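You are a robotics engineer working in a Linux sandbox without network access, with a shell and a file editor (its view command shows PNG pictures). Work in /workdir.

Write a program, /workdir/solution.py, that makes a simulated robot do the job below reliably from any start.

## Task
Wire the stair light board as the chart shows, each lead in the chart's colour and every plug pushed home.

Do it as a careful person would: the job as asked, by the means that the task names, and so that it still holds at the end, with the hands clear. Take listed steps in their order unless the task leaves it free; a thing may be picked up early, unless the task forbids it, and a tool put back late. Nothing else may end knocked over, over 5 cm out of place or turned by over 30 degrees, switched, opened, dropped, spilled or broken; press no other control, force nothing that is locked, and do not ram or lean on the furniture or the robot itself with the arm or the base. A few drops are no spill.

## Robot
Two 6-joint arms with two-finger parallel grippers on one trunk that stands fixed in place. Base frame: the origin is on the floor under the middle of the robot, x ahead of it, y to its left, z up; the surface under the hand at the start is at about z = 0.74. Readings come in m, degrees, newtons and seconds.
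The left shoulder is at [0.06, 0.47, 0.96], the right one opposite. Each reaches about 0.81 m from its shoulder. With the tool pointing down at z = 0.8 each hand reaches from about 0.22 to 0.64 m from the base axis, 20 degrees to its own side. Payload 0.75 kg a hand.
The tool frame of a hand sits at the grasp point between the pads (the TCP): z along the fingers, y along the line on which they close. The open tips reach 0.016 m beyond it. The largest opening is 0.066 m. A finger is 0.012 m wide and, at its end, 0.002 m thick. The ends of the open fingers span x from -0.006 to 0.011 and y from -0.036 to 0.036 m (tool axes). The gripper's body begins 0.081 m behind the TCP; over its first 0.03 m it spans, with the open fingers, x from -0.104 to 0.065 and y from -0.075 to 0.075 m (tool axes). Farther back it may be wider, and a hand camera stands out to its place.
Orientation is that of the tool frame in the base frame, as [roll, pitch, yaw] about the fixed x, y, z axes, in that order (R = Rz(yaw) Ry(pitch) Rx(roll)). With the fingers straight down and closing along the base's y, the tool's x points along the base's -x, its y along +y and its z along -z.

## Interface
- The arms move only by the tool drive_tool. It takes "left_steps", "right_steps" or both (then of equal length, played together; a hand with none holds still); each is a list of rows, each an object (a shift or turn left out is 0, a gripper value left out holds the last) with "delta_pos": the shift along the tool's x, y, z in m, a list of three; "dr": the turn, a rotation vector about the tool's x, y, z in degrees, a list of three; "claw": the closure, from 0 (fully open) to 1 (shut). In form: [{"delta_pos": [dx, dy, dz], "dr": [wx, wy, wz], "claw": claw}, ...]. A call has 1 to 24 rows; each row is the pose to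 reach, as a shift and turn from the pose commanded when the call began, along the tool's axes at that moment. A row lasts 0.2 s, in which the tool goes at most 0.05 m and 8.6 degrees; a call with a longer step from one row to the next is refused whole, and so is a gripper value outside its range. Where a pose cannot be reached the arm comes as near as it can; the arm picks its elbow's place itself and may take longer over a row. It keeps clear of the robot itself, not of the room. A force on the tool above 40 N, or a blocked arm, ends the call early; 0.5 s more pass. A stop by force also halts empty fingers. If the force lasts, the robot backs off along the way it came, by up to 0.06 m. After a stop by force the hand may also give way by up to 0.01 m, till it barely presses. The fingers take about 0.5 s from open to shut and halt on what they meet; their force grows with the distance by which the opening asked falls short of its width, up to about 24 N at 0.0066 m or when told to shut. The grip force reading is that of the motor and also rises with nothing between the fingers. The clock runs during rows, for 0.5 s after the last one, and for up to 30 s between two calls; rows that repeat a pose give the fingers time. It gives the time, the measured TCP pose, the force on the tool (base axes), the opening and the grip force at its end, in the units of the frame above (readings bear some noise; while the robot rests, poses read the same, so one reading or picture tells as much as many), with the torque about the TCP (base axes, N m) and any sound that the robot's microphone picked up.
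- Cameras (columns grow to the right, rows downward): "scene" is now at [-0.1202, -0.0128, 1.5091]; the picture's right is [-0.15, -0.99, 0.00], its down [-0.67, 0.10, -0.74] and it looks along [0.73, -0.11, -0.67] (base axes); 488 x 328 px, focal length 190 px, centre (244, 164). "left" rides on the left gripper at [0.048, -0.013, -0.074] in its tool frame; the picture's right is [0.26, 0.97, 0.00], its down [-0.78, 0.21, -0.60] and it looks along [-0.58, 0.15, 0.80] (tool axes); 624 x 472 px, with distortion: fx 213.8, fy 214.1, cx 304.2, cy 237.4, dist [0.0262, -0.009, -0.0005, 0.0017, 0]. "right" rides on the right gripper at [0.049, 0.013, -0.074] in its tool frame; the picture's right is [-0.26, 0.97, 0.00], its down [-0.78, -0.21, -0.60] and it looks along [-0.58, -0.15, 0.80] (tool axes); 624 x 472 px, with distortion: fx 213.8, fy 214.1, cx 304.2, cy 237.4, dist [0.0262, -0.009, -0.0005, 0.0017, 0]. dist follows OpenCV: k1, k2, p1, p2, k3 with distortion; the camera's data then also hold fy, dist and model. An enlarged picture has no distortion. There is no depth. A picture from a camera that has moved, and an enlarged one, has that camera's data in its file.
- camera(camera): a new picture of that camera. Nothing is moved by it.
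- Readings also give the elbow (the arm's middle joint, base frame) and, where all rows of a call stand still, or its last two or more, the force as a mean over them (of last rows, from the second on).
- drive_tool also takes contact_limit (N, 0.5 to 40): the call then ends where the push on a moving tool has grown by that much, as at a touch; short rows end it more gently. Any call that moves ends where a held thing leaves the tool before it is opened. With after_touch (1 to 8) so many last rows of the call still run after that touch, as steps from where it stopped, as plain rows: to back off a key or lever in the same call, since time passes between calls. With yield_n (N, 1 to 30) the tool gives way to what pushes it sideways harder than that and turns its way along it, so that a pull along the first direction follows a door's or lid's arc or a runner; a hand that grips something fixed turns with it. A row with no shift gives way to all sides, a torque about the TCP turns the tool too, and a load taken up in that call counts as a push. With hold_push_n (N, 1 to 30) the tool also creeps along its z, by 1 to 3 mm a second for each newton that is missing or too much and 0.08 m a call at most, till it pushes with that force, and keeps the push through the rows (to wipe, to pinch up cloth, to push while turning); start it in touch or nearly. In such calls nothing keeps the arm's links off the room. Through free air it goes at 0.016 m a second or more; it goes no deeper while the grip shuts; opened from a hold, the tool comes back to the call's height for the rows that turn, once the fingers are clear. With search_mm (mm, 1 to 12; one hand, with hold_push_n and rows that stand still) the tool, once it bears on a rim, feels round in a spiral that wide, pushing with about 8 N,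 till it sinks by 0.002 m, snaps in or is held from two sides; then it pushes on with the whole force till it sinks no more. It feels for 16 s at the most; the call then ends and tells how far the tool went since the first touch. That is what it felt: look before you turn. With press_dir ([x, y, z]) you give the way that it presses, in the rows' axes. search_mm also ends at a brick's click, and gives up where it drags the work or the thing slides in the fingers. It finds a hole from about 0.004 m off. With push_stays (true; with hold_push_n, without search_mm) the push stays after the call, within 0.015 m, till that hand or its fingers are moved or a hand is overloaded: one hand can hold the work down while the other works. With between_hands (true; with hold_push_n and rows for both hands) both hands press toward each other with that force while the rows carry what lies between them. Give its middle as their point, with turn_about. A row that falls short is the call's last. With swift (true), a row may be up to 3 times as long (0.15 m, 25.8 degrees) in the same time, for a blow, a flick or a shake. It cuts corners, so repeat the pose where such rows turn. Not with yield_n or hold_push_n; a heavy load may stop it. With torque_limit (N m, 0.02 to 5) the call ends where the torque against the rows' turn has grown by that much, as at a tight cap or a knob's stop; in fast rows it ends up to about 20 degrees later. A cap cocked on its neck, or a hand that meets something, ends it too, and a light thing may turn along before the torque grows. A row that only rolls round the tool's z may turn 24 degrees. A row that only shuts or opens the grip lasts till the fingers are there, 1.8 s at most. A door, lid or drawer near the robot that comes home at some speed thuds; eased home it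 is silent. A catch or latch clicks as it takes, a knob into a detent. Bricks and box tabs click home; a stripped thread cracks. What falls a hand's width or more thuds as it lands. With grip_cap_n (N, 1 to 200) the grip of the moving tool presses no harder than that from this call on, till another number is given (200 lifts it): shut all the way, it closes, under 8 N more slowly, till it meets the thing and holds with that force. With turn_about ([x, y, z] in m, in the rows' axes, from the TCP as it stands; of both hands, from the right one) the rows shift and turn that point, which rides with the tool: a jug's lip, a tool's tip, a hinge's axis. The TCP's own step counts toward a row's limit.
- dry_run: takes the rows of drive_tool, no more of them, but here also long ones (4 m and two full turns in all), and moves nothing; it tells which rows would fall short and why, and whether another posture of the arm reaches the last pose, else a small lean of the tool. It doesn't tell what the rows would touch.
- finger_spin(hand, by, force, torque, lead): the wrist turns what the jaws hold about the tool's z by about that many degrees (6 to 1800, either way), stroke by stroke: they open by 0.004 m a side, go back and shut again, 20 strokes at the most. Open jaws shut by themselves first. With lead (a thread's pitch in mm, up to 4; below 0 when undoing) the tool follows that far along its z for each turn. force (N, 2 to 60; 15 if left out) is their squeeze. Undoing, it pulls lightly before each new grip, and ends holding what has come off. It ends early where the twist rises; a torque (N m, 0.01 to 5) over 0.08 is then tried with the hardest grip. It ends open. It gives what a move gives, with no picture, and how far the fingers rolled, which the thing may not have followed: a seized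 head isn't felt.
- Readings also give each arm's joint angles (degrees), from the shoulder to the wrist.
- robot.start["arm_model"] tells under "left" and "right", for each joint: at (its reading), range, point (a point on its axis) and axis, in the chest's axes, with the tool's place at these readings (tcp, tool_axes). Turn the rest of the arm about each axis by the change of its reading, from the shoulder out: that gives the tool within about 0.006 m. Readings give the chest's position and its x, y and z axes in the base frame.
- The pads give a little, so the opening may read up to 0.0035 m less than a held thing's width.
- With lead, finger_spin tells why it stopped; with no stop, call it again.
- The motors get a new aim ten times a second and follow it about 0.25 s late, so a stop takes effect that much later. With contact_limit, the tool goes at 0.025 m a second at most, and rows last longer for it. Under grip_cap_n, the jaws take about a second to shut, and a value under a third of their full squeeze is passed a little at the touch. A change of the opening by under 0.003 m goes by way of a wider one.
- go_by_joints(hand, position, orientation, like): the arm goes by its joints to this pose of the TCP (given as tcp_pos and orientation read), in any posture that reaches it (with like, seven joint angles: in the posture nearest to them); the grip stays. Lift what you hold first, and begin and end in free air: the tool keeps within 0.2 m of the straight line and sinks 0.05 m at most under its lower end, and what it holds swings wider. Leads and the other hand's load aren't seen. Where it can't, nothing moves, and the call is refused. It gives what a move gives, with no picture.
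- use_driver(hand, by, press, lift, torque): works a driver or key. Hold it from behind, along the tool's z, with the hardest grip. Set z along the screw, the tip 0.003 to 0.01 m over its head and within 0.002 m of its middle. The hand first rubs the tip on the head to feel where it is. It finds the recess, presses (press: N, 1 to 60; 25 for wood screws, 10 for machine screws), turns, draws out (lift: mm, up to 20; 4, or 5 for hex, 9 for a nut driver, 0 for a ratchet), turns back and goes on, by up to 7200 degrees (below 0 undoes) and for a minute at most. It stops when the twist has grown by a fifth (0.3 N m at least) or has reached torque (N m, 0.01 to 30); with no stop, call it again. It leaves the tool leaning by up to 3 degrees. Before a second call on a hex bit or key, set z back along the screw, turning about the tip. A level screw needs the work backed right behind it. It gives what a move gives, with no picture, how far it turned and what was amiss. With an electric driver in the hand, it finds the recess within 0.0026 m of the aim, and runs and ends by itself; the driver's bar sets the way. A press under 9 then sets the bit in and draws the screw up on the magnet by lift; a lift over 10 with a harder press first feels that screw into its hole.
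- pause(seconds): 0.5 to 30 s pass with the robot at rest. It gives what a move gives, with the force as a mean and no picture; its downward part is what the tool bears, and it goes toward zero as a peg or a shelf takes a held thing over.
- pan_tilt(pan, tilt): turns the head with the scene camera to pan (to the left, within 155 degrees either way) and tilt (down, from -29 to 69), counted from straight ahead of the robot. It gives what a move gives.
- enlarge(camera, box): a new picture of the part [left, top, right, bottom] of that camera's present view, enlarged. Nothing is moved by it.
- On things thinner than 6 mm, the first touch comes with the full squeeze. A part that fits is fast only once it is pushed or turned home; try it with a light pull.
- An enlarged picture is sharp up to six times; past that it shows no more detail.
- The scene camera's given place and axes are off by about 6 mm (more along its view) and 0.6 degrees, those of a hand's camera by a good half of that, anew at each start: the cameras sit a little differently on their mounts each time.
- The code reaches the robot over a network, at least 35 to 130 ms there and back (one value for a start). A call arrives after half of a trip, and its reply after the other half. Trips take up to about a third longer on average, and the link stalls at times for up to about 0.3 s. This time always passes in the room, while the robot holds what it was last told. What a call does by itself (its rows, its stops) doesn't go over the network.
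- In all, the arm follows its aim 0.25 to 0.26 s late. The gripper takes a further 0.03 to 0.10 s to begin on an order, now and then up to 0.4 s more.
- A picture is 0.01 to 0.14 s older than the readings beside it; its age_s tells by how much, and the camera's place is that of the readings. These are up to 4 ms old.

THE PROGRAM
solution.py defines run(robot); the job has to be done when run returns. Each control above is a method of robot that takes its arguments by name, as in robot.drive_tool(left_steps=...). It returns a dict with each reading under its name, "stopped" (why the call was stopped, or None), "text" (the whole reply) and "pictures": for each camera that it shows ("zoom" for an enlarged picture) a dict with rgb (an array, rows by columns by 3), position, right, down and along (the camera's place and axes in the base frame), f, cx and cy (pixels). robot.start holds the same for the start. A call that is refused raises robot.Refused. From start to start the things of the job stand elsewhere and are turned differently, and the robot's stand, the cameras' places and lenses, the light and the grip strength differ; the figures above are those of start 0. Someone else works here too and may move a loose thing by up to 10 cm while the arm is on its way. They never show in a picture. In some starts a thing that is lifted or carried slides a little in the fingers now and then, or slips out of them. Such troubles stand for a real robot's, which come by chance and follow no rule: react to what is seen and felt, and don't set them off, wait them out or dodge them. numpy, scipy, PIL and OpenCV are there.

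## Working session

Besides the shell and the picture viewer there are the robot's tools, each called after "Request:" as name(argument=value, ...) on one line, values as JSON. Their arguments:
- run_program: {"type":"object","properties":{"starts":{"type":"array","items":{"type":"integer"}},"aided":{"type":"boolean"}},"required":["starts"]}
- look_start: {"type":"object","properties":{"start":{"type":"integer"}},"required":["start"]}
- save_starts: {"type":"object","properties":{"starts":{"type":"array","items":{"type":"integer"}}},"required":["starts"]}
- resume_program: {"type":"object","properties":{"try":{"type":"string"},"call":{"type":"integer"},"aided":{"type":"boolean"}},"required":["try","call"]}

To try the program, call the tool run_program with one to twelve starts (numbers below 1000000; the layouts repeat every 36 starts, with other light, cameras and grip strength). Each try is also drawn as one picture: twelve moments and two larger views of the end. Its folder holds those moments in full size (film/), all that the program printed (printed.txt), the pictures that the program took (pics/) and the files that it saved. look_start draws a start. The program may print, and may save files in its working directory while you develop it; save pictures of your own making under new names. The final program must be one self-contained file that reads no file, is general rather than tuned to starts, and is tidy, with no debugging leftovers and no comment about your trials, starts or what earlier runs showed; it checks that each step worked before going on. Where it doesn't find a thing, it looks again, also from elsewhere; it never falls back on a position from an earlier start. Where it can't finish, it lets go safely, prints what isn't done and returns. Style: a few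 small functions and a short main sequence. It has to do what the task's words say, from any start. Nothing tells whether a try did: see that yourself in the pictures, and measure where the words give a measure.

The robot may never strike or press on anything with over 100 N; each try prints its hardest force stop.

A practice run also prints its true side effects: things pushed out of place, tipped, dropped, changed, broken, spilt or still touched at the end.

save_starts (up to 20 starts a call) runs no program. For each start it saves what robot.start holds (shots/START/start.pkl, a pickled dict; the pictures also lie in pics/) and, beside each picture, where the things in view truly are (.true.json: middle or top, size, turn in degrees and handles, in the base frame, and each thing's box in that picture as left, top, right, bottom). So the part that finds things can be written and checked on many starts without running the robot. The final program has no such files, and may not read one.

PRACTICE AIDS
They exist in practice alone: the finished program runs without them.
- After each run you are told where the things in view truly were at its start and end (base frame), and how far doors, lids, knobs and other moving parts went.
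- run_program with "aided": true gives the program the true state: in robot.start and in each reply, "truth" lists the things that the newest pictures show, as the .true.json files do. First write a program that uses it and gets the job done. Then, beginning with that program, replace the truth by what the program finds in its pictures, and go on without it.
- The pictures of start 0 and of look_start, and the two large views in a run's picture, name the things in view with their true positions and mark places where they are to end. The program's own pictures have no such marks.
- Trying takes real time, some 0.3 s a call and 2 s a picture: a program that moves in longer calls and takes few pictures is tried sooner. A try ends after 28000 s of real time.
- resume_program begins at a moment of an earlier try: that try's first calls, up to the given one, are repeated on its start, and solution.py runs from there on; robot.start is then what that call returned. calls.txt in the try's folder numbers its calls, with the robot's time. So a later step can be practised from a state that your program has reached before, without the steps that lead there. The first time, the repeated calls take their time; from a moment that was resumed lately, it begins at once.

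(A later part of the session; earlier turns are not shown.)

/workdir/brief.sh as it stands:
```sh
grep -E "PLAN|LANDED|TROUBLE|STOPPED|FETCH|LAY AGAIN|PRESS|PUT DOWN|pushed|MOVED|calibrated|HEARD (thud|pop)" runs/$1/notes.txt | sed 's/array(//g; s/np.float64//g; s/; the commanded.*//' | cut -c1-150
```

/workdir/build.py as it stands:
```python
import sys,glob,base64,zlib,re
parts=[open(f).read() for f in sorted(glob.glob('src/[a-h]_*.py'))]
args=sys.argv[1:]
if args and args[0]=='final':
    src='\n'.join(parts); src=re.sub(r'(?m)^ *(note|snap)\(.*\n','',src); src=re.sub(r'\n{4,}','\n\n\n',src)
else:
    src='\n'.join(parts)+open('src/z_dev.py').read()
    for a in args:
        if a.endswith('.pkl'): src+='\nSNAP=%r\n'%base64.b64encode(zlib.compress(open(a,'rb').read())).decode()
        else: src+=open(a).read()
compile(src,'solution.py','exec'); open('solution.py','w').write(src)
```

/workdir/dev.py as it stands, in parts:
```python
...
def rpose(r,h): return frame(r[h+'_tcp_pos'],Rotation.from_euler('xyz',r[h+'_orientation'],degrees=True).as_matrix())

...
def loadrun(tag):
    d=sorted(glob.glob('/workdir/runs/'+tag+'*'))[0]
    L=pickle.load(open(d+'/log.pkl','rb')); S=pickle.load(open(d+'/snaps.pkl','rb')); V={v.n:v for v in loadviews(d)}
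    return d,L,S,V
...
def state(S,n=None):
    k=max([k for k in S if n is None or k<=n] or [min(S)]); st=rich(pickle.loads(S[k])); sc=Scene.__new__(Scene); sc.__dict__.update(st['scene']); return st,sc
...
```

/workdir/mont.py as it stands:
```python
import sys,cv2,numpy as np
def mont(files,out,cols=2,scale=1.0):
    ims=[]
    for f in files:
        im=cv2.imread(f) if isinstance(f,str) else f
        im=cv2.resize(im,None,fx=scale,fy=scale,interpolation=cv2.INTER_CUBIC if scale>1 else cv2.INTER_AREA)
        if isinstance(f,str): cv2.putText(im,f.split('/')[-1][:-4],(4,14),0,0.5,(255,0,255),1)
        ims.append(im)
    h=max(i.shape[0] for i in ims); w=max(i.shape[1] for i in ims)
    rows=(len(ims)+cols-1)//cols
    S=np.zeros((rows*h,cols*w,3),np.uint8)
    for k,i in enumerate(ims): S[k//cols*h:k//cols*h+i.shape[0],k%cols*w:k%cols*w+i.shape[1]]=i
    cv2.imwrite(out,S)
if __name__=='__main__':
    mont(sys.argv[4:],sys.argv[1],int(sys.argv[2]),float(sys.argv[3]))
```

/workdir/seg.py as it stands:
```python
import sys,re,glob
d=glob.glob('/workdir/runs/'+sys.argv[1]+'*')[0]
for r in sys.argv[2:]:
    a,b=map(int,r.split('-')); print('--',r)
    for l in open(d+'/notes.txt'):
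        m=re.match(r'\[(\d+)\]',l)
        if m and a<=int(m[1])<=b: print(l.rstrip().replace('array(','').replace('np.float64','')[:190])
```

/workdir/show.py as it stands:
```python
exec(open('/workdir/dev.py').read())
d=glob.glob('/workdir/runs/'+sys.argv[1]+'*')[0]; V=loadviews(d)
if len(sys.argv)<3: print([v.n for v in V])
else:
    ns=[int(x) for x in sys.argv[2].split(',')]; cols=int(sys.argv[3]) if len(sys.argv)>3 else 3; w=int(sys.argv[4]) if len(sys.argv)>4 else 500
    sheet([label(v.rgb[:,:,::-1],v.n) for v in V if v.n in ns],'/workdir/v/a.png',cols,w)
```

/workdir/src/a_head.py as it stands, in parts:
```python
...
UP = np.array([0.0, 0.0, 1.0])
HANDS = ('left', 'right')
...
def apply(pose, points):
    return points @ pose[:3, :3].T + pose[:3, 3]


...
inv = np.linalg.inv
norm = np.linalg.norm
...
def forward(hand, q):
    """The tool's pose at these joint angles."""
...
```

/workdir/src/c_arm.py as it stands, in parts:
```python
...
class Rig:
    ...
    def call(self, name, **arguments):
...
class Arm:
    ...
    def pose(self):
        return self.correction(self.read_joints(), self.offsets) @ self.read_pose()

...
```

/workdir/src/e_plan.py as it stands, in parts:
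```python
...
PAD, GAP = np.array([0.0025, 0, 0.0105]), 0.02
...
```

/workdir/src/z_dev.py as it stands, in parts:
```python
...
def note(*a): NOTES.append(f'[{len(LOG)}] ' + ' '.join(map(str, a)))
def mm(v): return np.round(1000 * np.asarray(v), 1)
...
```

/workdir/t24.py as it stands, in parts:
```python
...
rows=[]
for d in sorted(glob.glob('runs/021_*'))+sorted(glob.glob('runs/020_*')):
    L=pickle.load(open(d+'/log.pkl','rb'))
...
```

```bash
cd /workdir; sed -i "s/+sorted(glob.glob('runs\/020_\*'))//; s/print(d,n,r\['text'\]\[:400\].replace('\\\\n',' | ')) if d.endswith('t8') else None/print(d,n,[l for l in r['text'].split('\\\\n') if 'stop' in l or 'reach' in l or 'command' in l]) if d.endswith(('t8','t22')) else None/" t24.py; python3 t24.py
```

```text
runs/021_start22 356 ['right hand out of reach, approached as far as the arm can: row 12 (row 12: joint 4 at its end (1 is at the shoulder); short by 0.009 m and 3.0 degrees)']
runs/021_start22 357 ["right hand out of reach, approached as far as the arm can: row 2 (row 2: the arm can't take that pose from this posture; short by 0.02 m and 5.0 degrees)"]
runs/021_start22 417 ['stops so far: 1', 'stopped in row 2 (right hand): the arm was blocked (hand on something outside); the commanded pose is now the measured one']
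runs/021_start22 530 ["right hand out of reach, approached as far as the arm can: row 18 (row 18: the arm can't take that pose from this posture; short by 0.007 m and 0.0 degrees)", 'stops so far: 1']
runs/021_start22 533 ["right hand out of reach, approached as far as the arm can: row 2 (row 2: the arm can't take that pose from this posture; short by 0.023 m and 0.0 degrees)", 'stops so far: 1']
runs/021_start8 384 ['stops so far: 1', 'stopped in row 22 (left hand): the arm was blocked; the commanded pose is now the measured one']
runs/021_start8 436 ['stops so far: 1', 'stopped in row 1 (left hand): the held thing left the tool; the commanded pose is now the measured one']
runs/021_start8 462 ["left hand out of reach, approached as far as the arm can: row 1 (row 1: the arm can't take that pose from this posture; short by 0.011 m and 0.0 degrees)", 'stops so far: 1']
joint 1 rising 54 0.30:-0.20±0.12 0.40:-0.22±0.15 0.50:-0.14±0.16 0.60:-0.16±0.09
joint 1 falling 38 0.20: 0.30±0.36 0.30: 0.15±0.21 0.40: 0.14±0.12 0.50: 0.13±0.09 0.60: 0.13±0.17
joint 2 rising 163 0.20: 0.22±0.12 0.30: 0.37±0.13 0.40: 0.29±0.18 0.50: 0.44±0.29 0.60: 0.41±0.18
joint 2 falling 73 0.20: 1.03±0.24 0.30: 1.34±0.14 0.40: 1.55±0.15 0.50: 1.98±0.54 0.60: 2.27±0.18
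joint 3 rising 176 0.20: 0.09±0.29 0.30:-0.26±0.15 0.40:-0.19±0.25 0.50:-0.14±0.30 0.60:-0.17±0.28
joint 3 falling 63 0.30: 0.39±0.24 0.40: 0.61±0.18 0.50: 0.46±0.43 0.60: 0.62±0.38
joint 4 rising 83 0.20:-0.26±0.09 0.30:-0.13±0.16 0.40:-0.20±0.90 0.50:-0.03±0.43 0.60: 0.13±0.78
joint 4 falling 56 0.30:-0.19±0.49 0.40:-0.36±0.73 0.50: 0.08±0.47 0.60: 0.27±1.33
joint 5 rising 61 0.20:-0.51±0.35 0.30:-0.01±0.28 0.40: 0.25±0.38 0.50: 0.11±0.41 0.60: 0.05±0.55
joint 5 falling 173 0.20: 0.19±0.25 0.30: 0.25±0.22 0.40: 0.09±0.20 0.50: 0.34±0.35 0.60: 0.38±0.27
joint 6 rising 69 0.30: 0.01±0.32 0.40: 0.11±0.69 0.50:-0.22±0.44 0.60:-0.26±1.33
joint 6 falling 79 0.20: 0.26±0.40 0.30: 0.09±0.13 0.40:-0.02±0.86 0.50:-0.04±0.45 0.60:-0.04±0.71
16l [[-0.24, 0.26], [0.42, 1.66], [-0.18, 0.59]]
16r [[-0.12, 0.22], [0.24, 1.46], [-0.11, 0.55]]
22l [[-0.17, 0.11], [0.32, 1.52], [-0.15, 0.52]]
22r [[0.06, 0.12], [0.32, 1.61], [-0.32, 0.52]]
t0l [[nan, -0.01], [0.42, 2.13], [-0.15, 0.96]]
t0r [[-0.2, 0.19], [0.6, 1.94], [-0.28, 0.67]]
t6l [[-0.24, nan], [0.29, 1.59], [-0.01, 0.55]]
t6r [[-0.24, 0.14], [0.33, 1.62], [-0.19, nan]]
t7l [[-0.1, 0.03], [0.5, 1.71], [-0.25, 0.54]]
t7r [[-0.17, nan], [0.3, 1.88], [0.08, 0.44]]
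t8l [[-0.16, 0.23], [0.49, 1.99], [-0.25, 0.33]]
t8r [[-0.13, nan], [0.27, 2.2], [-0.05, 0.47]]
```

```bash
cd /workdir; cat > t25.py <<'E'
exec(open('dev.py').read())
tag=sys.argv[1]; d,L,S,V=loadrun(tag); st,sc=state(S)
for rng in sys.argv[2:]:
    a,b=map(int,rng.split('-')); print('---',rng)
    for n in range(a,b+1):
        name,k,r,cmd=L[n-1]
        h=[x for x in HANDS if x+'_steps' in k]
        if not h: print(n,name); continue
        h=h[0]; off=st['arms'][h]['offsets']
        q=np.radians(np.delete(r[h+'_joint angles'],2)); P=forward(h,q+off)@inv(forward(h,q))@rpose(r,h)
        c=L[min(n,len(L)-1)][3][h]
        print(n,h[0],len(k[h+'_steps']),'pad',(apply(inv(sc.board)@P,PAD)*1000).round(),'F',np.round(r[h+'_force']),'q',np.degrees(q).round(),'lag',np.degrees(q-c).round(1),'w',r[h+'_width'],(r['stopped'] or '')[:60],'OOR' if 'out of reach' in r['text'] else '')
E
python3 t25.py 021_start22 352-359 409-418 524-534; python3 t25.py 021_start8 383-385 456-463;python3 t25.py 021_start6 367-377
```

```text
--- 352-359
352 r 1 pad [151. -46.  18.] F [-2. -2. 14.] q [ 31.  21. 148. -29. -43.   6.] lag [-0.1 -0.6 -0.5 -0.3 -0.3  0.2] w 0.0106  
353 r 1 pad [151. -46.  18.] F [ 0.  1. -8.] q [ 31.  21. 148. -29. -42.   6.] lag [-0.1  1.   0.3 -0.4  0.5  0.3] w 0.0106  
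354 r 1 pad [151. -45.  19.] F [ 1.  1. -4.] q [ 30.  21. 148. -29. -43.   6.] lag [-0.2  1.   0.2 -0.4  0.2  0.2] w 0.0197  
355 r 3 pad [185. -62.  53.] F [ 4.  2. -8.] q [ 24.  10. 155. -38. -41.  11.] lag [-0.3  1.3 -0.4 -0.6 -0.1  0.1] w 0.0197  
356 r 24 pad [339.  85. 316.] F [-5. -0. -3.] q [   8.  -27.  134. -104.   -1.   84.] lag [0. 0. 0. 0. 0. 0.] w 0.0197  OOR
357 r 20 pad [352.  88. 330.] F [-0.  2. -1.] q [   6.  -28.  134. -104.   -0.   84.] lag [0. 0. 0. 0. 0. 0.] w 0.0197  OOR
358 r 21 pad [538. -89. 272.] F [-4.  4. -5.] q [-32. -22. 112.   4.  88. -31.] lag [-0.2 -1.   0.3  0.9 -0.1  0.2] w 0.0197  
359 enlarge
--- 409-418
409 r 1 pad [539. -87. 273.] F [-1.  1.  0.] q [-32. -21. 111.   5.  88. -31.] lag [-0.3 -0.7 -0.2  1.2  0.2  0.2] w 0.0197  
410 r 19 pad [ 70. -55.  50.] F [ -1. -11.  -1.] q [54. 45. 68. -3. 95. -9.] lag [-2.2  1.  -1.4 -1.8  0.9  0.2] w 0.0189  
411 enlarge
412 r 4 pad [ 77. -68.  28.] F [ 9. -4.  5.] q [54. 46. 71. -2. 93. -8.] lag [-3.7  0.7 -3.1 -3.   1.7 -0.4] w 0.0185  
413 r 2 pad [ 81. -74.  20.] F [13. -4.  3.] q [54. 46. 72. -1. 92. -8.] lag [-5.   0.3 -2.5 -3.9  1.1 -0.5] w 0.0176  
414 r 3 pad [ 68. -69.  26.] F [  8. -20.   4.] q [55. 47. 69. -1. 93. -8.] lag [-6.3  0.9 -2.2 -4.2  1.6 -0.6] w 0.0174  
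415 r 2 pad [ 74. -75.  22.] F [24.  0. -1.] q [55. 47. 71. -1. 92. -8.] lag [-7.2  1.8 -2.6 -4.4  1.3 -0.5] w 0.0168  
416 r 2 pad [ 77. -79.  20.] F [25. -2.  8.] q [55. 45. 74. -1. 90. -8.] lag [-7.8  0.8 -3.2 -4.7  1.3 -0.6] w 0.0167  
417 r 2 pad [ 84. -70.  19.] F [ 5. -0. -0.] q [54. 45. 74. -2. 90. -9.] lag [0. 0. 0. 0. 0. 0.] w 0.019 stopped in row 2 (right hand): the arm was blocked (hand on  
418 r 18 pad [534. -98. 267.] F [ 4. -3.  5.] q [-32. -22. 113.   4.  89. -32.] lag [-0.4 -0.5  1.3  0.9  0.7 -0.8] w 0.0197  
--- 524-534
524 r 1 pad [408. 150. -21.] F [-15.   1.   3.] q [ -2.  60.  53.   5.  96. -14.] lag [ 1.3 -1.9  4.9  1.1 -2.5  0.1] w 0.0197  
525 r 1 pad [408. 146. -26.] F [-9.  1.  2.] q [ -2.  61.  53.   5.  97. -14.] lag [ 1.2 -2.2  4.9  1.1 -2.6 -0.1] w 0.0197  
526 r 1 pad [408. 145. -26.] F [-12.   1.   2.] q [ -2.  61.  53.   5.  97. -14.] lag [ 1.2 -2.1  4.9  1.1 -2.4 -0.1] w 0.0103  
527 r 24 pad [-28.  23. 300.] F [8. 8. 3.] q [49. 15. 71.  9. 58. -9.] lag [ 1.5  1.1 -0.5 -0.3  0.6  1.1] w 0.0103  
528 r 1 pad [-57.   6. 303.] F [ 8. 11.  4.] q [ 52.  15.  73.   9.  52. -10.] lag [ 1.5  1.3 -0.7 -0.4  0.7  1.2] w 0.0103  
529 pause
530 r 18 pad [  5. -95.  75.] F [-1.  2.  4.] q [ 60.  14. 124. -12.   1.  15.] lag [0. 0. 0. 0. 0. 0.] w 0.0103  OOR
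531 r 1 pad [  4. -94.  85.] F [ 2.  1. -5.] q [ 60.  12. 124. -15.   2.  18.] lag [-0.2  1.2  0.7 -3.  -0.4  2.9] w 0.0103  
532 r 1 pad [  3. -93. 101.] F [ 2.  0. -6.] q [ 60.  10. 124. -18.   3.  22.] lag [-0.2  1.2  1.1 -4.7 -0.8  4.5] w 0.0103  
533 r 20 pad [  1. -93.  89.] F [-2. -1.  3.] q [ 59.  12. 124. -22.   1.  25.] lag [0. 0. 0. 0. 0. 0.] w 0.0103  OOR
534 r 1 pad [  1. -93.  89.] F [ 2.  2. -4.] q [ 59.  12. 124. -21.   0.  24.] lag [ 0.   1.1  0.3  0.4 -0.1 -0.5] w 0.0103  
--- 383-385
383 l 1 pad [-513. -263.  265.] F [ 1.  0. -4.] q [-31. -21. 113.   2.  87. -30.] lag [ 0.   0.9  0.8  0.2 -0.5 -0.1] w 0.0197  
384 l 22 pad [-45.  12.  35.] F [2. 2. 1.] q [31. 48. 62. 17. 59. 99.] lag [0. 0. 0. 0. 0. 0.] w 0.0199 stopped in row 22 (left hand): the arm was blocked; the comm 
385 l 20 pad [-507. -266.  266.] F [5. 3. 4.] q [-32. -22. 114.   3.  88. -30.] lag [-0.3 -0.3  1.1  1.6 -0.2 -0.8] w 0.0196  
--- 456-463
456 l 3 pad [-86. -84.  34.] F [ 3. -2. -7.] q [ 38.  23. 121.   7.  -5.  -5.] lag [ 2.   0.2 -0.4  9.4  0.2 -8.4] w 0.0198  
457 l 2 pad [-88. -83.  33.] F [ 0. -2.  4.] q [ 38.  23. 121.   1.  -5.   1.] lag [ 2.  -1.1 -0.5  5.2 -0.1 -4.2] w 0.0198  
458 l 2 pad [-91. -87.  19.] F [ 1. -2.  4.] q [ 37.  25. 121.  -1.  -5.   3.] lag [ 1.8 -1.  -0.5  3.1 -0.2 -2.2] w 0.0198  
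459 l 1 pad [-91. -87.  19.] F [ 2. -1.  4.] q [ 37.  25. 121.   0.  -6.   2.] lag [ 1.8 -0.9 -0.4  4.6 -0.4 -3.5] w 0.0106  
460 l 2 pad [-91. -87.  28.] F [  4.   1. -10.] q [ 38.  23. 121.   6.  -4.  -3.] lag [ 0.3  1.2 -0.   5.6  0.3 -5.3] w 0.0107  
461 l 2 pad [-71. -82.  68.] F [-0. -3. -6.] q [ 39.  19. 120.  10.  -4.  -7.] lag [ 1.6  0.3  0.1  4.7 -0.4 -3.9] w 0.0106  
462 l 12 pad [-69. -82.  89.] F [-0. -2. -6.] q [ 39.  16. 119.  14.  -1. -11.] lag [0. 0. 0. 0. 0. 0.] w 0.0106  OOR
463 l 2 pad [-65. -78. 113.] F [-1. -2. -6.] q [ 39.  14. 119.  15.   0. -12.] lag [ 0.2  0.  -0.   1.2  0.1 -1.5] w 0.0106  
--- 367-377
367 r 1 pad [ 565. -112.  266.] F [-0.  0. -1.] q [-31. -20. 112.   2.  89. -31.] lag [ 0.2  0.5  0.1 -0.2  0.1  0.3] w 0.0195  
368 r 20 pad [71.  3. 42.] F [1. 2. 3.] q [ 56.  35.  86. -20.  60. -27.] lag [ 0.2  0.2  0.1  0.2  0.3 -0.4] w 0.0195  
369 enlarge
370 r 2 pad [75.  9. 23.] F [1. 2. 3.] q [ 54.  36.  87. -20.  56. -26.] lag [ 0.1  0.3 -0.2 -0.1  0.5 -0.2] w 0.0195  
371 r 2 pad [75. 13. 12.] F [1. 2. 6.] q [ 54.  38.  87. -20.  54. -26.] lag [ 0.1  0.1 -0.2  0.2  0.4 -0.1] w 0.019  
372 r 1 pad [76. 13. 10.] F [-2. -0.  7.] q [ 54.  38.  87. -20.  54. -26.] lag [ 0.1  0.1 -0.2  0.2  0.3 -0.1] w 0.0191  
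373 r 1 pad [76. 13.  9.] F [-1. -1.  6.] q [ 54.  38.  87. -20.  54. -26.] lag [ 0.1  0.3 -0.1 -0.1  0.3 -0.2] w 0.0108  
374 r 15 pad [  3. -38.  40.] F [ -0. -18.   6.] q [ 56.  26. 114.   3.  -1.  -3.] lag [-6.1  0.7  1.1  1.2  1.7 -2.3] w 0.0107  
375 r 5 pad [ -2. -39.  36.] F [ 2. -2. -0.] q [ 56.  27. 114.   2.  -3.  -2.] lag [0. 0. 0. 0. 0. 0.] w 0.0108 stopped in row 5 (right hand): the arm was blocked; the comm 
376 r 2 pad [ -2. -37.  48.] F [ 2. -1. -7.] q [ 56.  25. 114.   5.  -2.  -5.] lag [-0.2  1.1  0.5  3.1 -0.  -3.5] w 0.0108  
377 r 1 pad [ -1. -37.  63.] F [  0.  -3. -10.] q [ 56.  23. 114.   6.   0.  -7.] lag [-0.4  1.3  1.   1.7  0.2 -2.1] w 0.0108  
```

```bash
cd /workdir; python3 show.py 021_start22; python3 show.py 021_start22 406,411,419,474 2 760; ls runs/021_start22 runs/021_start22/film
```

```text
[5, 7, 9, 11, 13, 15, 17, 19, 21, 24, 26, 28, 30, 32, 34, 36, 38, 40, 41, 42, 43, 44, 47, 59, 71, 81, 82, 83, 86, 92, 105, 114, 115, 116, 119, 130, 142, 152, 153, 154, 157, 164, 165, 166, 169, 177, 178, 179, 183, 193, 207, 219, 220, 221, 224, 235, 244, 253, 254, 255, 259, 266, 278, 288, 289, 290, 293, 304, 312, 321, 322, 323, 326, 335, 347, 359, 360, 361, 364, 374, 384, 387, 391, 406, 407, 408, 411, 419, 420, 421, 424, 430, 442, 445, 449, 461, 475, 476, 477, 480, 482, 483, 484, 487, 497, 498, 499, 502, 512, 513, 514, 517, 538, 539, 540]
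runs/021_start22:
calls.txt
film
film.png
log.pkl
notes.txt
pics
printed.txt
snaps.pkl
solution.py
views.pkl
wall.pkl

runs/021_start22/film:
00_0s.png
01_30s.png
02_52s.png
03_98s.png
04_140s.png
05_178s.png
06_252s.png
07_322s.png
08_442s.png
09_610s.png
10_680s.png
11_786s.png
```

View /workdir/v/a.png

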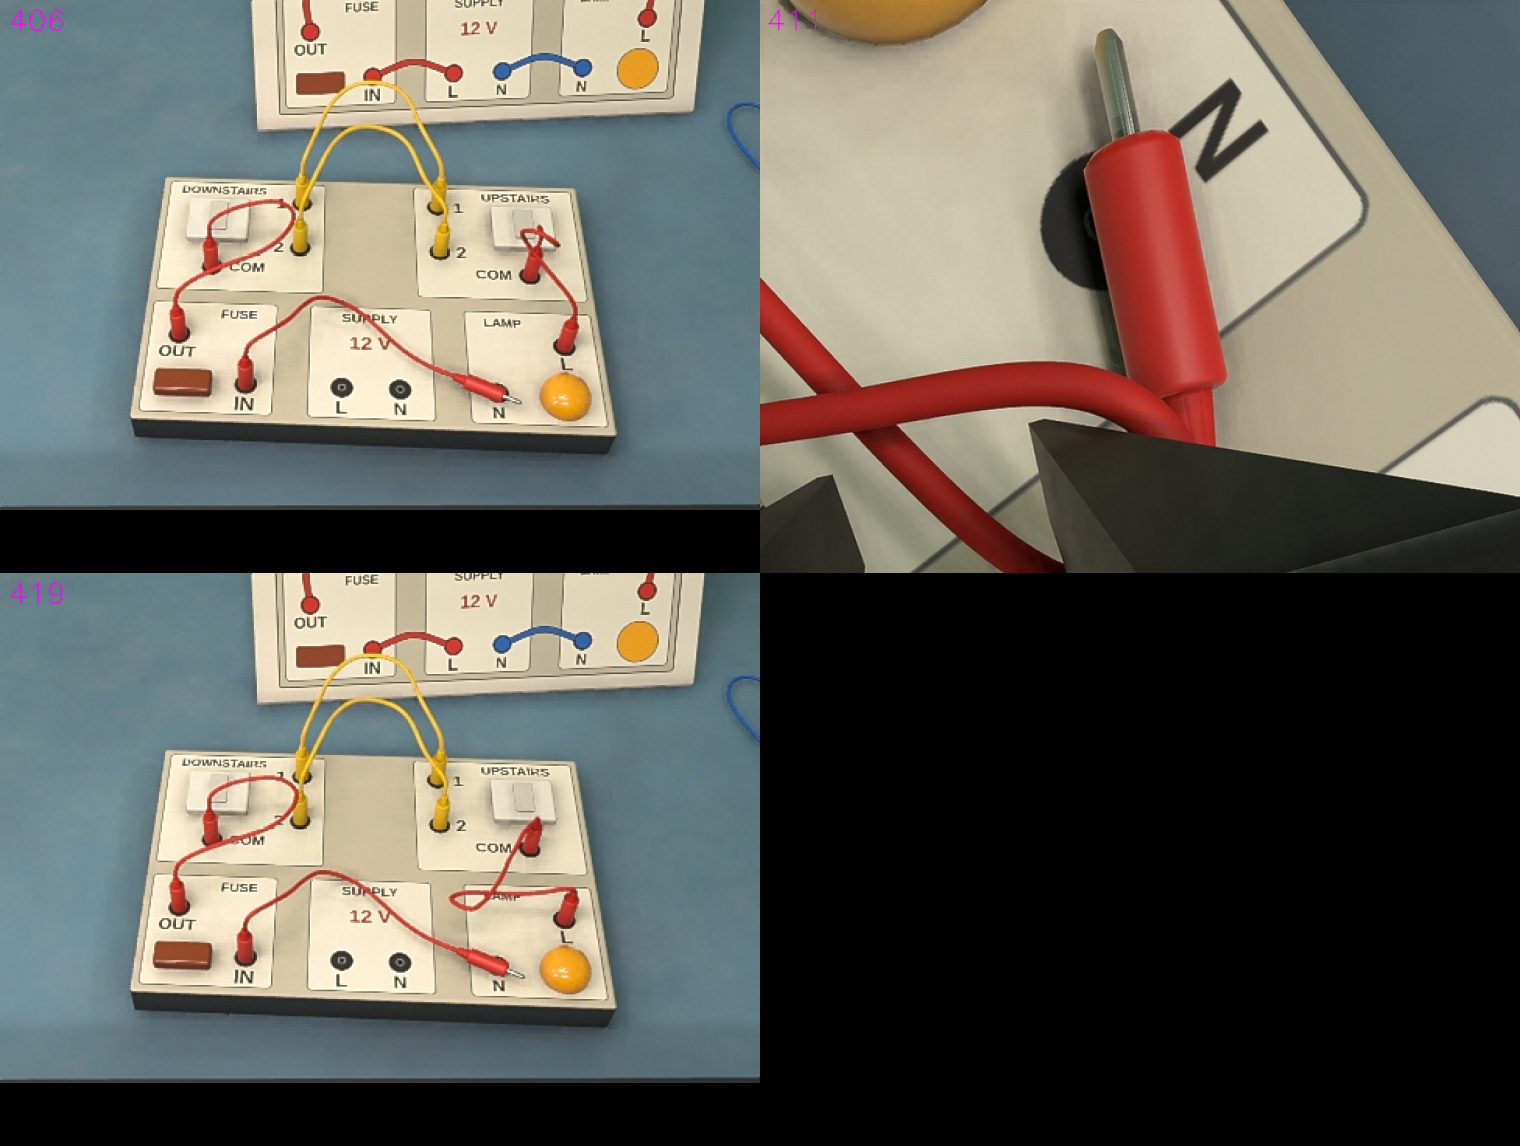

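```bash
cd /workdir; for s in 0 7 8 6 16 22; do echo "=== $s"; grep -E "hang|LANDED|PLAN.*L\[|AGAIN" runs/021_start$s/notes.txt | sed 's/array(//g; s/np.float64//g; s/[()]//g; s/\[0\.[^]]*\]//; s/\[ 0\.[^]]*\]//' | awk '/LANDED/{if(!h)next; h=0} /hang/{h=1} {print}' | cut -c1-150; done
```

```text
=== 0
[44] PLAN 5.1 right  th90 g0 0.3 -> upstairs 1 b55 sw15 3.4 L[ 11. -13.]
[52] hang [[[  53.,   13., -192.]], [[  56.,    5., -195.]]], 'mate side', 42.0, 'trail', 112.0
[82] LANDED [24.1, 40.4,  6. ], 62.0, -102.0
[118] PLAN 5.0 left  th100 g0 0.9 -> downstairs 2 b55 sw0 1.8 L[ 37. -21.]
[128] hang [[[  77.,  -31., -191.]], [[  66.,   -9., -202.]]], 'mate side', 41.9, 'trail', -75.0
[155] LANDED [ 74.8, -35.7,   6. ], 155.0, -66.0
[191] PLAN 3.0 left  th80 g0 0.3 -> downstairs COM b55 sw0 2.1 L[-35. -43.]
[203] hang [[[  67.,   41., -193.]], [[  39.,   68., -188.]]], 'mate side', -41.8, 'trail', -78.0
[230] LANDED [ -13.9, -130.7,  -29. ], 194.0, -86.0
[230] LAY AGAIN 1.8 left  th40 g90 0.1 -> downstairs COM b40 sw0 1.7 L[-35. -43.]
[308] LAY AGAIN 1.8 left  th40 g90 0.1 -> downstairs COM b40 sw0 1.7 L[-35. -43.]
[355] LAY AGAIN 1.8 left  th40 g90 0.1 -> downstairs COM b40 sw0 1.7 L[-35. -43.]
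[414] PLAN 2.6 right  th60 g0 0.7 -> upstairs COM b45 sw0 1.7 L[ 26. -28.]
[422] hang [[[ 108.,  -11., -178.]], [[  68.,    7., -192.]]], 'mate side', -41.9, 'trail', 90.0
[449] LANDED [  1.5, -36.3,   6. ], 141.2, -109.0
[481] PLAN 3.5 left  th90 g0 0.6 -> fuse IN b55 sw0 1.6 L[  9. -38.]
[495] hang [[[  60.,    6., -201.]], [[  58.,   -5., -205.]]], 'mate side', 41.9, 'trail', -7.0
[556] LANDED [ 75.7, -98.4,   6. ], 171.1, -31.0
[588] PLAN 3.7 right  th60 g0 0.6 -> lamp N b45 sw0 2.8 L[ -0. -23.]
[598] hang [[[  31.,  -57., -189.]], [[  50.,  -10., -195.]]], 'mate side', -41.7, 'trail', 20.0
=== 7
[44] PLAN 3.3 right  th70 g0 0.7 -> upstairs 1 b50 sw0 2.2 L[-37.  28.]
[52] hang [[[  65.,  -27., -185.]], [[  74.,   -2., -189.]]], 'mate side', -41.9, 'trail', 78.0
[76] LANDED [-60.7,  34.3,   6. ], 132.1, -109.0
[109] PLAN 6.5 left  th100 g16 2.0 -> downstairs 2 b55 sw0 2.2 L[45. -7.]
[120] PLAN 8.4 left  th100 g16 4.0 -> downstairs 2 b55 sw0 2.2 L[45. -7.]
[131] PLAN 10.4 left  th100 g16 5.9 -> downstairs 2 b55 sw0 2.2 L[45. -7.]
[141] hang [[[  51.,    6., -202.]], [[  60.,    1., -205.]]], 'mate side', 41.7, 'trail', -80.0
[167] LANDED [35.7,  6.1,  6. ], 101.2, -83.0
[203] PLAN 2.2 left  th60 g0 0.6 -> downstairs COM b50 sw0 1.6 L[-27. -29.]
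[214] hang [[[  48.,   57., -186.]], [[  50.,    5., -193.]]], 'mate side', 41.8, 'trail', -85.0
[240] LANDED [-44.9, -40.6,   6. ], 105.8, -74.0
[272] PLAN 2.3 right  th60 g0 0.6 -> upstairs COM b50 sw0 1.6 L[ 35. -42.]
[281] hang [[[  56.,   34., -183.]], [[  52.,   11., -193.]]], 'mate side', -41.9, 'trail', 78.0
[305] LANDED [  1.7, -59.4,   6. ], 152.1, -103.0
[336] PLAN 3.4 left  th90 g0 0.1 -> fuse IN b55 sw0 1.9 L[ 17. -60.]
[344] hang [[[  57.,  -40., -198.]], [[  78.,  -48., -193.]]], 'mate side', 42.1, 'trail', -34.0
[399] LANDED [  32.3, -129.1,  -30. ], 137.1, -71.0
[399] LAY AGAIN 1.6 left  th40 g90 0.1 -> fuse IN b40 sw0 1.5 L[ 17. -60.]
[413] hang [[[   8.,  -22., -193.]], [[  32.,  -16., -194.]]], 'mate side', 0.0, 'trail', -34.0
[431] LANDED [ 63.9, -70.5,   6. ], 160.0, -34.0
[465] PLAN 5.2 right  th80 g0 0.4 -> lamp N b55 sw0 4.2 L[15. -5.]
[474] hang [[], []], 'mate side', -41.7, 'trail', -13.0
[499] LANDED [47.3, 10.7,  6. ], 109.8, 82.0
=== 8
[42] PLAN 4.4 left  th60 g0 0.7 -> downstairs 1 b50 sw-15 3.6 L[-15. -15.]
[52] hang [[[  46.,   52., -185.]], [[  48.,   19., -189.]]], 'mate side', 41.9, 'trail', -114.0
[70] LANDED [ 7. , 13.8,  6. ], 101.9, -99.0
[105] PLAN 3.6 right  th80 g0 0.8 -> upstairs 2 b55 sw0 2.1 L[-40. -17.]
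[117] hang [[[  90.,   70., -173.]], [[  83.,    2., -194.]]], 'mate side', -42.0, 'trail', 76.0
[144] LANDED [-39.8, -33.2,   6. ], 124.8, -94.0
[181] PLAN 3.7 left  th90 g0 0.3 -> downstairs COM b55 sw-15 2.0 L[-28. -32.]
[192] hang [[[  67.,  -25., -198.]], [[  46.,   21., -201.]]], 'mate side', -41.8, 'trail', -77.0
[221] LANDED [ -5.5, -18. ,   6. ], 130.9, -67.0
[253] PLAN 3.3 right  th60 g0 0.7 -> upstairs COM b45 sw0 2.3 L[ 32. -39.]
[265] hang [[[  70.,  -58., -184.]], [[  56.,   -3., -195.]]], 'mate side', -40.6, 'trail', 79.0
[293] LANDED [  5.9, -35.6,   6. ], 136.9, -103.0
[343] PLAN 3.9 left  th90 g0 0.6 -> fuse IN b55 sw0 1.9 L[ 18. -64.]
[353] hang [[[  66.,  -85., -177.]], [[  58.,   26., -204.]]], 'mate side', 42.1, 'trail', -42.0
[382] LANDED [ 70.3, -52.8,   6. ], 169.1, -19.0
[447] LAY AGAIN 3.8 left  th40 g90 0.2 -> fuse IN b40 sw0 3.6 L[  3. -27.]
[474] PLAN 3.9 left  th90 g0 0.2 -> fuse IN b55 sw-15 2.3 L[ 18. -64.]
=== 6
[44] PLAN 2.2 left  th70 g0 0.4 -> downstairs 1 b50 sw0 1.3 L[41. 33.]
[53] hang [[[  37.,    0., -186.]], [[  45.,   -7., -190.]]], 'mate side', 41.9, 'trail', -73.0
[77] LANDED [89.2, 52.7,  6. ], 152.5, -53.0
[110] PLAN 2.1 right  th60 g0 0.5 -> upstairs 2 b50 sw0 1.4 L[-42. -12.]
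[121] hang [[[  62.,   58., -178.]], [[  51.,   36., -182.]]], 'mate side', -41.8, 'trail', 74.0
[146] LANDED [-14.3, -21.5,   6. ], 97.8, -89.0
[179] PLAN 2.2 left  th70 g0 0.4 -> downstairs COM b50 sw0 1.3 L[-31. -37.]
[188] hang [[[  62.,  -75., -175.]], [[  58.,  -54., -186.]]], 'mate side', 41.9, 'trail', -73.0
[218] LANDED [-33.4, -75.8,   6. ], 137.6, -70.0
[256] PLAN 2.3 right  th60 g0 0.6 -> upstairs COM b45 sw0 1.4 L[ 30. -34.]
[264] hang [[[  52.,   74., -174.]], [[  59.,   42., -186.]]], 'mate side', -41.9, 'trail', 79.0
[289] LANDED [  7.8, -55. ,   6. ], 144.6, -107.0
[327] PLAN 3.2 left  th70 g0 0.6 -> fuse IN b40 sw0 1.6 L[  5. -32.]
[338] hang [[[  70.,    1., -200.]], [[  57.,    2., -203.]]], 'mate side', 41.9, 'trail', 0.0
[366] LANDED [80.3, 14. ,  6. ], 202.9, 4.0
[386] PLAN 2.6 left  th60 g0 0.7 -> supply L b40 sw0 1.4 L[-60.  21.]
[403] PLAN 2.4 left  th60 g0 0.5 -> fuse IN b40 sw-15 1.5 L[-20.  -1.]
[410] PLAN 2.5 left  th60 g0 0.6 -> fuse IN b40 sw-15 1.5 L[-20.  -1.]
[417] PLAN 2.7 left  th70 g0 0.3 -> fuse IN b45 sw-15 1.7 L[-20.  -1.]
[424] PLAN 3.2 left  th80 g0 0.1 -> fuse IN b55 sw-30 2.4 L[-20.  -1.]
[431] PLAN 3.3 left  th80 g0 0.3 -> fuse IN b55 sw-30 2.4 L[-20.  -1.]
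=== 16
[44] PLAN 1.9 left  th70 g0 0.4 -> downstairs 1 b50 sw0 1.0 L[38. 29.]
[53] hang [[[  45.,  -37., -190.]], [[  68.,  -39., -184.]]], 'mate side', 40.8, 'trail', -67.0
[78] LANDED [32.1, 15.9,  6. ], 118.1, -87.0
[111] PLAN 2.9 right  th60 g0 0.6 -> upstairs 2 b50 sw0 2.2 L[-45.  -7.]
[121] hang [[[  57.,   14., -181.]], [[  49.,    5., -187.]]], 'mate side', -42.9, 'trail', 71.0
[146] LANDED [-25.5, -42.2,   6. ], 120.2, -90.0
[178] PLAN 3.7 right  th60 g0 0.5 -> upstairs COM b45 sw0 2.9 L[ 27. -29.]
[186] hang [[[  77.,   74., -162.]], [[  44.,   49., -183.]]], 'mate side', -42.0, 'trail', 76.0
[212] LANDED [ 33.8, -39.2,   6. ], 114.2, -117.0
[246] PLAN 5.1 left  th60 g0 0.6 -> fuse OUT b40 sw-15 4.0 L[-47.   6.]
[258] PLAN 5.1 left  th60 g0 0.6 -> fuse OUT b40 sw-15 4.0 L[-47.   6.]
[268] hang [[[  50.,  -14., -200.]], [[  40.,   11., -202.]]], 'mate side', -41.8, 'trail', 16.0
[300] LANDED [-44.8,  92.6,   6. ], 173.3, 85.0
[300] LAY AGAIN 4.2 left  th35 g90 0.3 -> fuse OUT b35 sw-15 3.9 L[-47.   6.]
[313] hang [[[  39.,   46., -194.]], [[   2.,    2., -195.]]], 'mate side', 0.0, 'trail', 16.0
[335] LANDED [-37.1,  62. ,   6. ], 155.7, 79.0
[358] LAY AGAIN 2.0 left  th35 g90 0.4 -> fuse OUT b35 sw-15 1.7 L[-45.   2.]
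[369] hang [[[ -22.,   12., -125.], [  27.,   24., -170.]], [[ -23.,   11., -126.], [  26.,   23., -171.]]], 'mate side', 0.0, 'trail', 15.0
[386] PLAN 2.5 left  th60 g0 0.6 -> downstairs COM b50 sw0 1.8 L[-20. -12.]
[396] hang [[[ 442., -372.,  -19.], [ 453., -388., -143.], [  64.,  -18., -188.]], [[ 442., -372.,  -19.], [ 452., -388., -143.], [  54.,  -18., -188.
[468] LANDED [-21.9, -38.2,   6. ], 123.9, 146.0
[484] PLAN 5.2 left  th70 g0 0.5 -> fuse IN b40 sw-30 3.7 L[-11. -10.]
=== 22
[44] PLAN 2.4 left  th80 g0 0.3 -> downstairs 1 b55 sw0 1.4 L[43. 38.]
[56] hang [[[  55.,   43., -192.]], [[  40.,   77., -185.]]], 'mate side', 41.7, 'trail', -71.0
[83] LANDED [60.7, 36.1,  6. ], 131.3, -66.0
[116] PLAN 2.4 right  th70 g0 0.3 -> upstairs 2 b50 sw0 1.7 L[-40. -17.]
[126] hang [[[  71.,   87., -173.]], [[  60.,   58., -188.]]], 'mate side', -39.9, 'trail', 76.0
[154] LANDED [-96.9,  41.9,   6. ], 155.0, -139.0
[221] PLAN 2.1 left  th60 g0 0.6 -> downstairs COM b50 sw0 1.4 L[-29. -32.]
[232] hang [[[  59.,   -7., -193.]], [[  53.,  -19., -192.]]], 'mate side', 41.9, 'trail', -71.0
[255] LANDED [-47.8, -48.8,   6. ], 108.6, -98.0
[290] PLAN 2.2 right  th60 g0 0.5 -> upstairs COM b45 sw0 1.4 L[ 32. -39.]
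[300] hang [[[  72.,   50., -176.]], [[  52.,   -7., -189.]]], 'mate side', 35.3, 'trail', 81.0
[323] LANDED [77.3,  0.3,  6. ], 57.3, -109.0
[361] PLAN 2.5 left  th60 g0 0.7 -> fuse IN b40 sw0 1.4 L[ 18. -64.]
[371] hang [[[  65.,    6., -191.]], [[  56.,   -3., -195.]]], 'mate side', 41.7, 'trail', -19.0
[408] LANDED [ 83.4, -87.5,   6. ], 178.5, -22.0
[477] PLAN 5.7 right  th80 g0 0.2 -> supply N b40 sw0 3.7 L[-55.  -2.]
[484] PLAN 6.2 right  th70 g8 1.5 -> supply N b40 sw0 3.7 L[-55.  -2.]
[499] PLAN 7.0 right  th90 g0 0.5 -> supply N b40 sw0 3.7 L[-55.  -2.]
[514] PLAN 7.9 right  th60 g8 3.7 -> supply N b40 sw0 3.7 L[-55.  -2.]
[529] hang [[[  73.,   17., -189.]], [[  63.,   10., -195.]]], 'mate side', -38.6, 'trail', -19.0
```

```bash
cd /workdir; python3 seg.py 021_start6 375-413; python3 show.py 021_start6 364,369,384,401,406,413 3 520
```

```text
-- 375-413
[375] STOPPED stopped in row 5 (right hand): the arm was blocked; the commanded pose is now the measured one
[375] TROUBLE stopped in row 5 (right hand): the arm was blocked; the commanded pose is now the measured one
[376] pull 0 [ 2.1  0.  11.9] [1.8, -0.7, -7.4]
[377] pull 4 [ 2.4 -0.2 26.8] [0.1, -2.7, -9.5]
[377] PUT DOWN 3.4 right [ 0.319 -0.088  0.782] th90 g0 (0.1)
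[386] snap 13 loose 0 standing 0 home t 575.8
[386] PLAN 2.6 left [ 0.313 -0.078  0.782] th60 g0 (0.7) -> supply L b40 sw0 (1.4) L[-60.  21.]
[389] locate [-1.4 -2.   0.3] [-0.36 -0.93  0.  ] 0.69 TRUE d[ 4. -1.  0.] z0.782 tilt 90/90
[394] at grasp [ 0.5 -0.5 -1.3]
[395] gripped 0.0106 [ 4.5  0.  17.3] th 60 piv [ 5.2 -4.9]
[396] STOPPED stopped in row 9 (left hand): the held thing left the tool; the commanded pose is now the measured one
[396] HEARD thud
[396] TROUBLE stopped in row 9 (left hand): the held thing left the tool; the commanded pose is now the measured one
[403] snap 13 loose 0 standing 0 home t 607.8
[403] PLAN 2.4 left [0.316 0.179 0.746] th60 g0 (0.5) -> fuse IN b40 sw-15 (1.5) L[-20.  -1.]
[406] locate [0. 0. 0.] [-0.13 -0.99  0.  ] 0.0 TRUE d[-20.   4. -43.] z0.789 tilt 0/90
[406] TROUBLE the red plug is not where it was seen
[410] snap 13 loose 0 standing 0 home t 625.9
[410] PLAN 2.5 left [0.369 0.183 0.746] th60 g0 (0.6) -> fuse IN b40 sw-15 (1.5) L[-20.  -1.]
[413] locate [0. 0. 0.] [-0.96 -0.29 -0.  ] 0.0 TRUE d[ 80.  58. -43.] z0.789 tilt 1/90
[413] TROUBLE the red plug is not where it was seen
```

View /workdir/v/a.png

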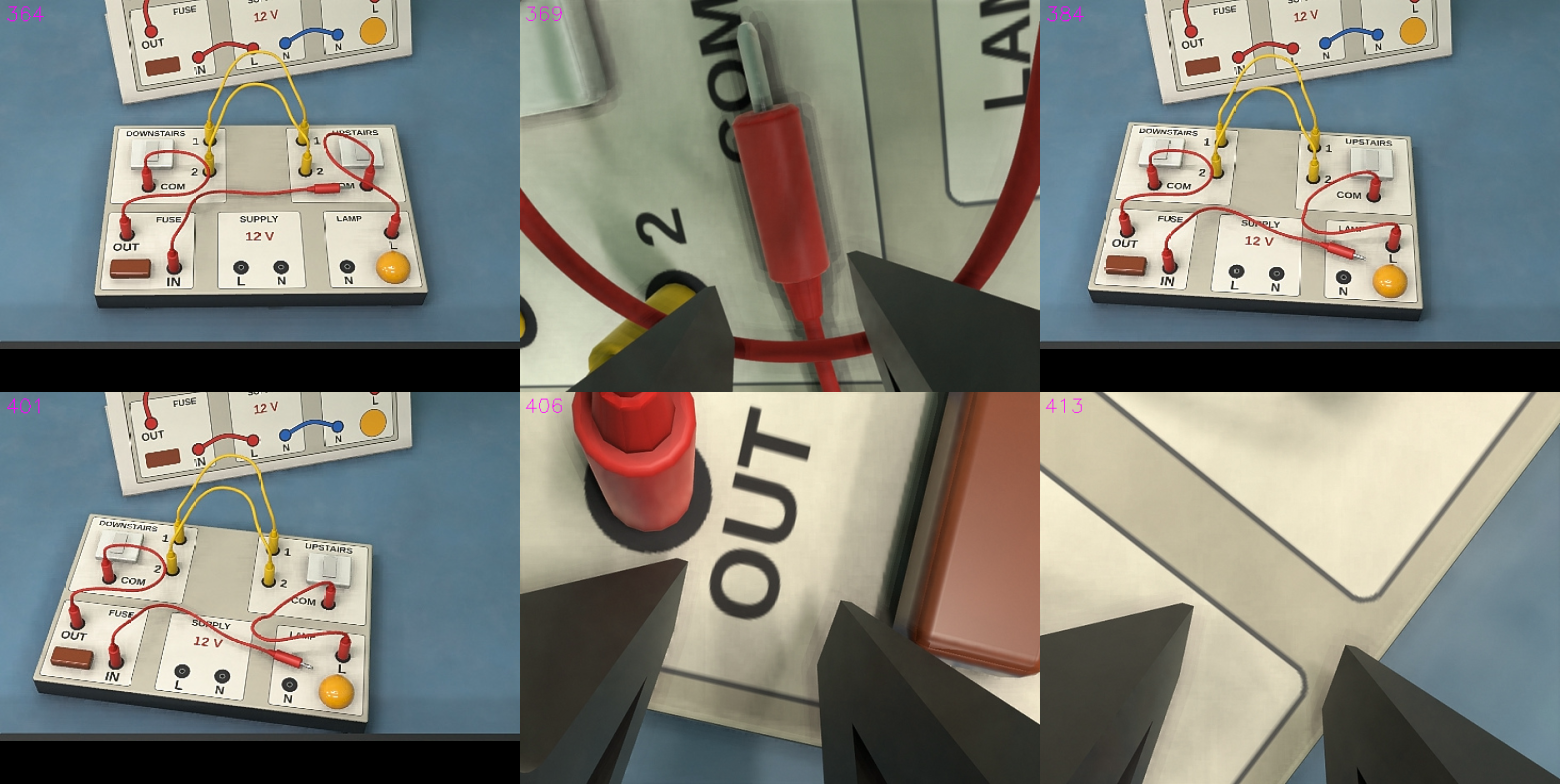

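```bash
cd /workdir; cp -r src old/src_021; cat > src/x_swing.py <<'E'
MAXTROUBLE, MAXCALLS = 7, 1000
def hang(arm, scene, plan):
    for k in range(22):
        pad = apply(arm.pose(), PAD); B = np.array([plan.seat.across, np.cross(UP, plan.seat.across), UP])
        note(arm.rig.readings['time_s'], [(mm(B @ (t['centre'] - pad)).round(), t['tilt']) for t in arm.rig.readings.get('truth') or [] if 'plug' in t['name'] and t['centre'][2] > 0.83 and norm(t['centre'] - pad) > 0.04])
        arm.rig.call('pause', seconds=0.5)
    raise SystemError('stop')
E
python3 build.py src/x_swing.py
```

```text
(no output)
```

Request:
run_program(starts=[22,8], aided=true)

```text
start 22: the program ran to its end; ended at 112 s after 77 calls; force stops 0; side effects: yellow lead a is still touched; picture: runs/022_start22/film.png
truly, at the start (base frame, m): red lead middle [0.478, 0.184, 0.743]; red plug middle [0.393, 0.194, 0.746], turned -77.0 degrees; red plug middle [0.403, 0.153, 0.746], turned -77.0 degrees; red lead middle [0.378, -0.349, 0.746]; red plug middle [0.292, -0.344, 0.746], turned -66.0 degrees; red plug middle [0.308, -0.383, 0.746], turned -66.0 degrees; yellow lead middle [0.577, 0.24, 0.743]; yellow plug middle [0.495, 0.256, 0.746], turned -86.0 degrees; yellow plug middle [0.497, 0.214, 0.746], turned -86.0 degrees; yellow lead middle [0.494, -0.372, 0.743]; yellow plug middle [0.41, -0.369, 0.746], turned -107.0 degrees; red lead middle [0.429, 0.287, 0.743]; red plug middle [0.345, 0.282, 0.746], turned -73.0 degrees; red plug middle [0.357, 0.242, 0.746], turned -73.0 degrees; blue lead middle [0.583, -0.445, 0.743]; wiring board middle [0.385, -0.061, 0.767], turned -93.0 degrees
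truly, at the end (base frame, m): red lead middle [0.478, 0.184, 0.743]; red plug middle [0.393, 0.194, 0.746], turned -77.0 degrees; red plug middle [0.403, 0.153, 0.746], turned -77.0 degrees; red lead middle [0.378, -0.349, 0.746]; red plug middle [0.292, -0.344, 0.746], turned -66.0 degrees; red plug middle [0.308, -0.383, 0.746], turned -66.0 degrees; yellow lead middle [0.391, -0.146, 1.007]; yellow plug middle [0.349, -0.117, 1.058], turned -134.0 degrees; yellow plug middle [0.382, -0.157, 0.873], turned 20.0 degrees; yellow lead middle [0.494, -0.372, 0.743]; yellow plug middle [0.422, -0.329, 0.746], turned -107.0 degrees; yellow plug middle [0.41, -0.369, 0.746], turned -107.0 degrees; red lead middle [0.429, 0.287, 0.743]; red plug middle [0.345, 0.282, 0.746], turned -73.0 degrees; red plug middle [0.357, 0.242, 0.746], turned -73.0 degrees; blue lead middle [0.583, -0.445, 0.743]
in next_step
    first_plug(rig, scene, wire)
    ~~~~~~~~~~^^^^^^^^^^^^^^^^^^
  File "solution.py", line 1385, in first_plug
    lay_out(arm, scene, plan)
    ~~~~~~~^^^^^^^^^^^^^^^^^^
  File "solution.py", line 1179, in lay_out
    note('hang', hang(arm, scene, plan))
                 ~~~~^^^^^^^^^^^^^^^^^^
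  File "solution.py", line 1586, in hang
    raise SystemError('stop')
SystemError: stop

0 troubles 77 calls 206 s

start 8: the program ran to its end; ended at 103 s after 72 calls; force stops 0; side effects: yellow lead a is still touched; picture: runs/022_start8/film.png
truly, at the start (base frame, m): red lead middle [0.673, 0.317, 0.743]; red plug middle [0.59, 0.328, 0.746], turned -83.0 degrees; red plug middle [0.595, 0.287, 0.746], turned -83.0 degrees; red lead middle [0.485, -0.229, 0.743]; red plug middle [0.402, -0.236, 0.746], turned -71.0 degrees; red plug middle [0.415, -0.275, 0.746], turned -71.0 degrees; yellow lead middle [0.543, 0.452, 0.743]; yellow plug middle [0.465, 0.423, 0.746], turned -55.0 degrees; yellow plug middle [0.489, 0.389, 0.746], turned -55.0 degrees; yellow lead middle [0.607, -0.215, 0.743]; yellow plug middle [0.548, -0.156, 0.746], turned -121.0 degrees; yellow plug middle [0.527, -0.192, 0.746], turned -121.0 degrees; red lead middle [0.678, 0.491, 0.743]; red plug middle [0.604, 0.53, 0.746], turned -103.0 degrees; red plug middle [0.595, 0.489, 0.746], turned -103.0 degrees; wiring board middle [0.522, 0.079, 0.767], turned -92.0 degrees
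truly, at the end (base frame, m): red lead middle [0.673, 0.317, 0.743]; red plug middle [0.59, 0.328, 0.746], turned -83.0 degrees; red plug middle [0.595, 0.287, 0.746], turned -83.0 degrees; red lead middle [0.485, -0.229, 0.743]; red plug middle [0.402, -0.236, 0.746], turned -71.0 degrees; red plug middle [0.415, -0.275, 0.746], turned -71.0 degrees; yellow lead middle [0.445, 0.105, 1.015]; yellow plug middle [0.408, 0.114, 1.064], turned -130.0 degrees; yellow plug middle [0.449, 0.089, 0.88], turned 60.0 degrees; red lead middle [0.678, 0.491, 0.743]; red plug middle [0.604, 0.53, 0.746], turned -103.0 degrees; red plug middle [0.595, 0.489, 0.746], turned -103.0 degrees; blue lead middle [0.579, -0.416, 0.743]; wiring board middle [0.522, 0.079, 0.767], turned -92.0 degrees
in next_step
    first_plug(rig, scene, wire)
    ~~~~~~~~~~^^^^^^^^^^^^^^^^^^
  File "solution.py", line 1385, in first_plug
    lay_out(arm, scene, plan)
    ~~~~~~~^^^^^^^^^^^^^^^^^^
  File "solution.py", line 1179, in lay_out
    note('hang', hang(arm, scene, plan))
                 ~~~~^^^^^^^^^^^^^^^^^^
  File "solution.py", line 1586, in hang
    raise SystemError('stop')
SystemError: stop

0 troubles 72 calls 189 s
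```

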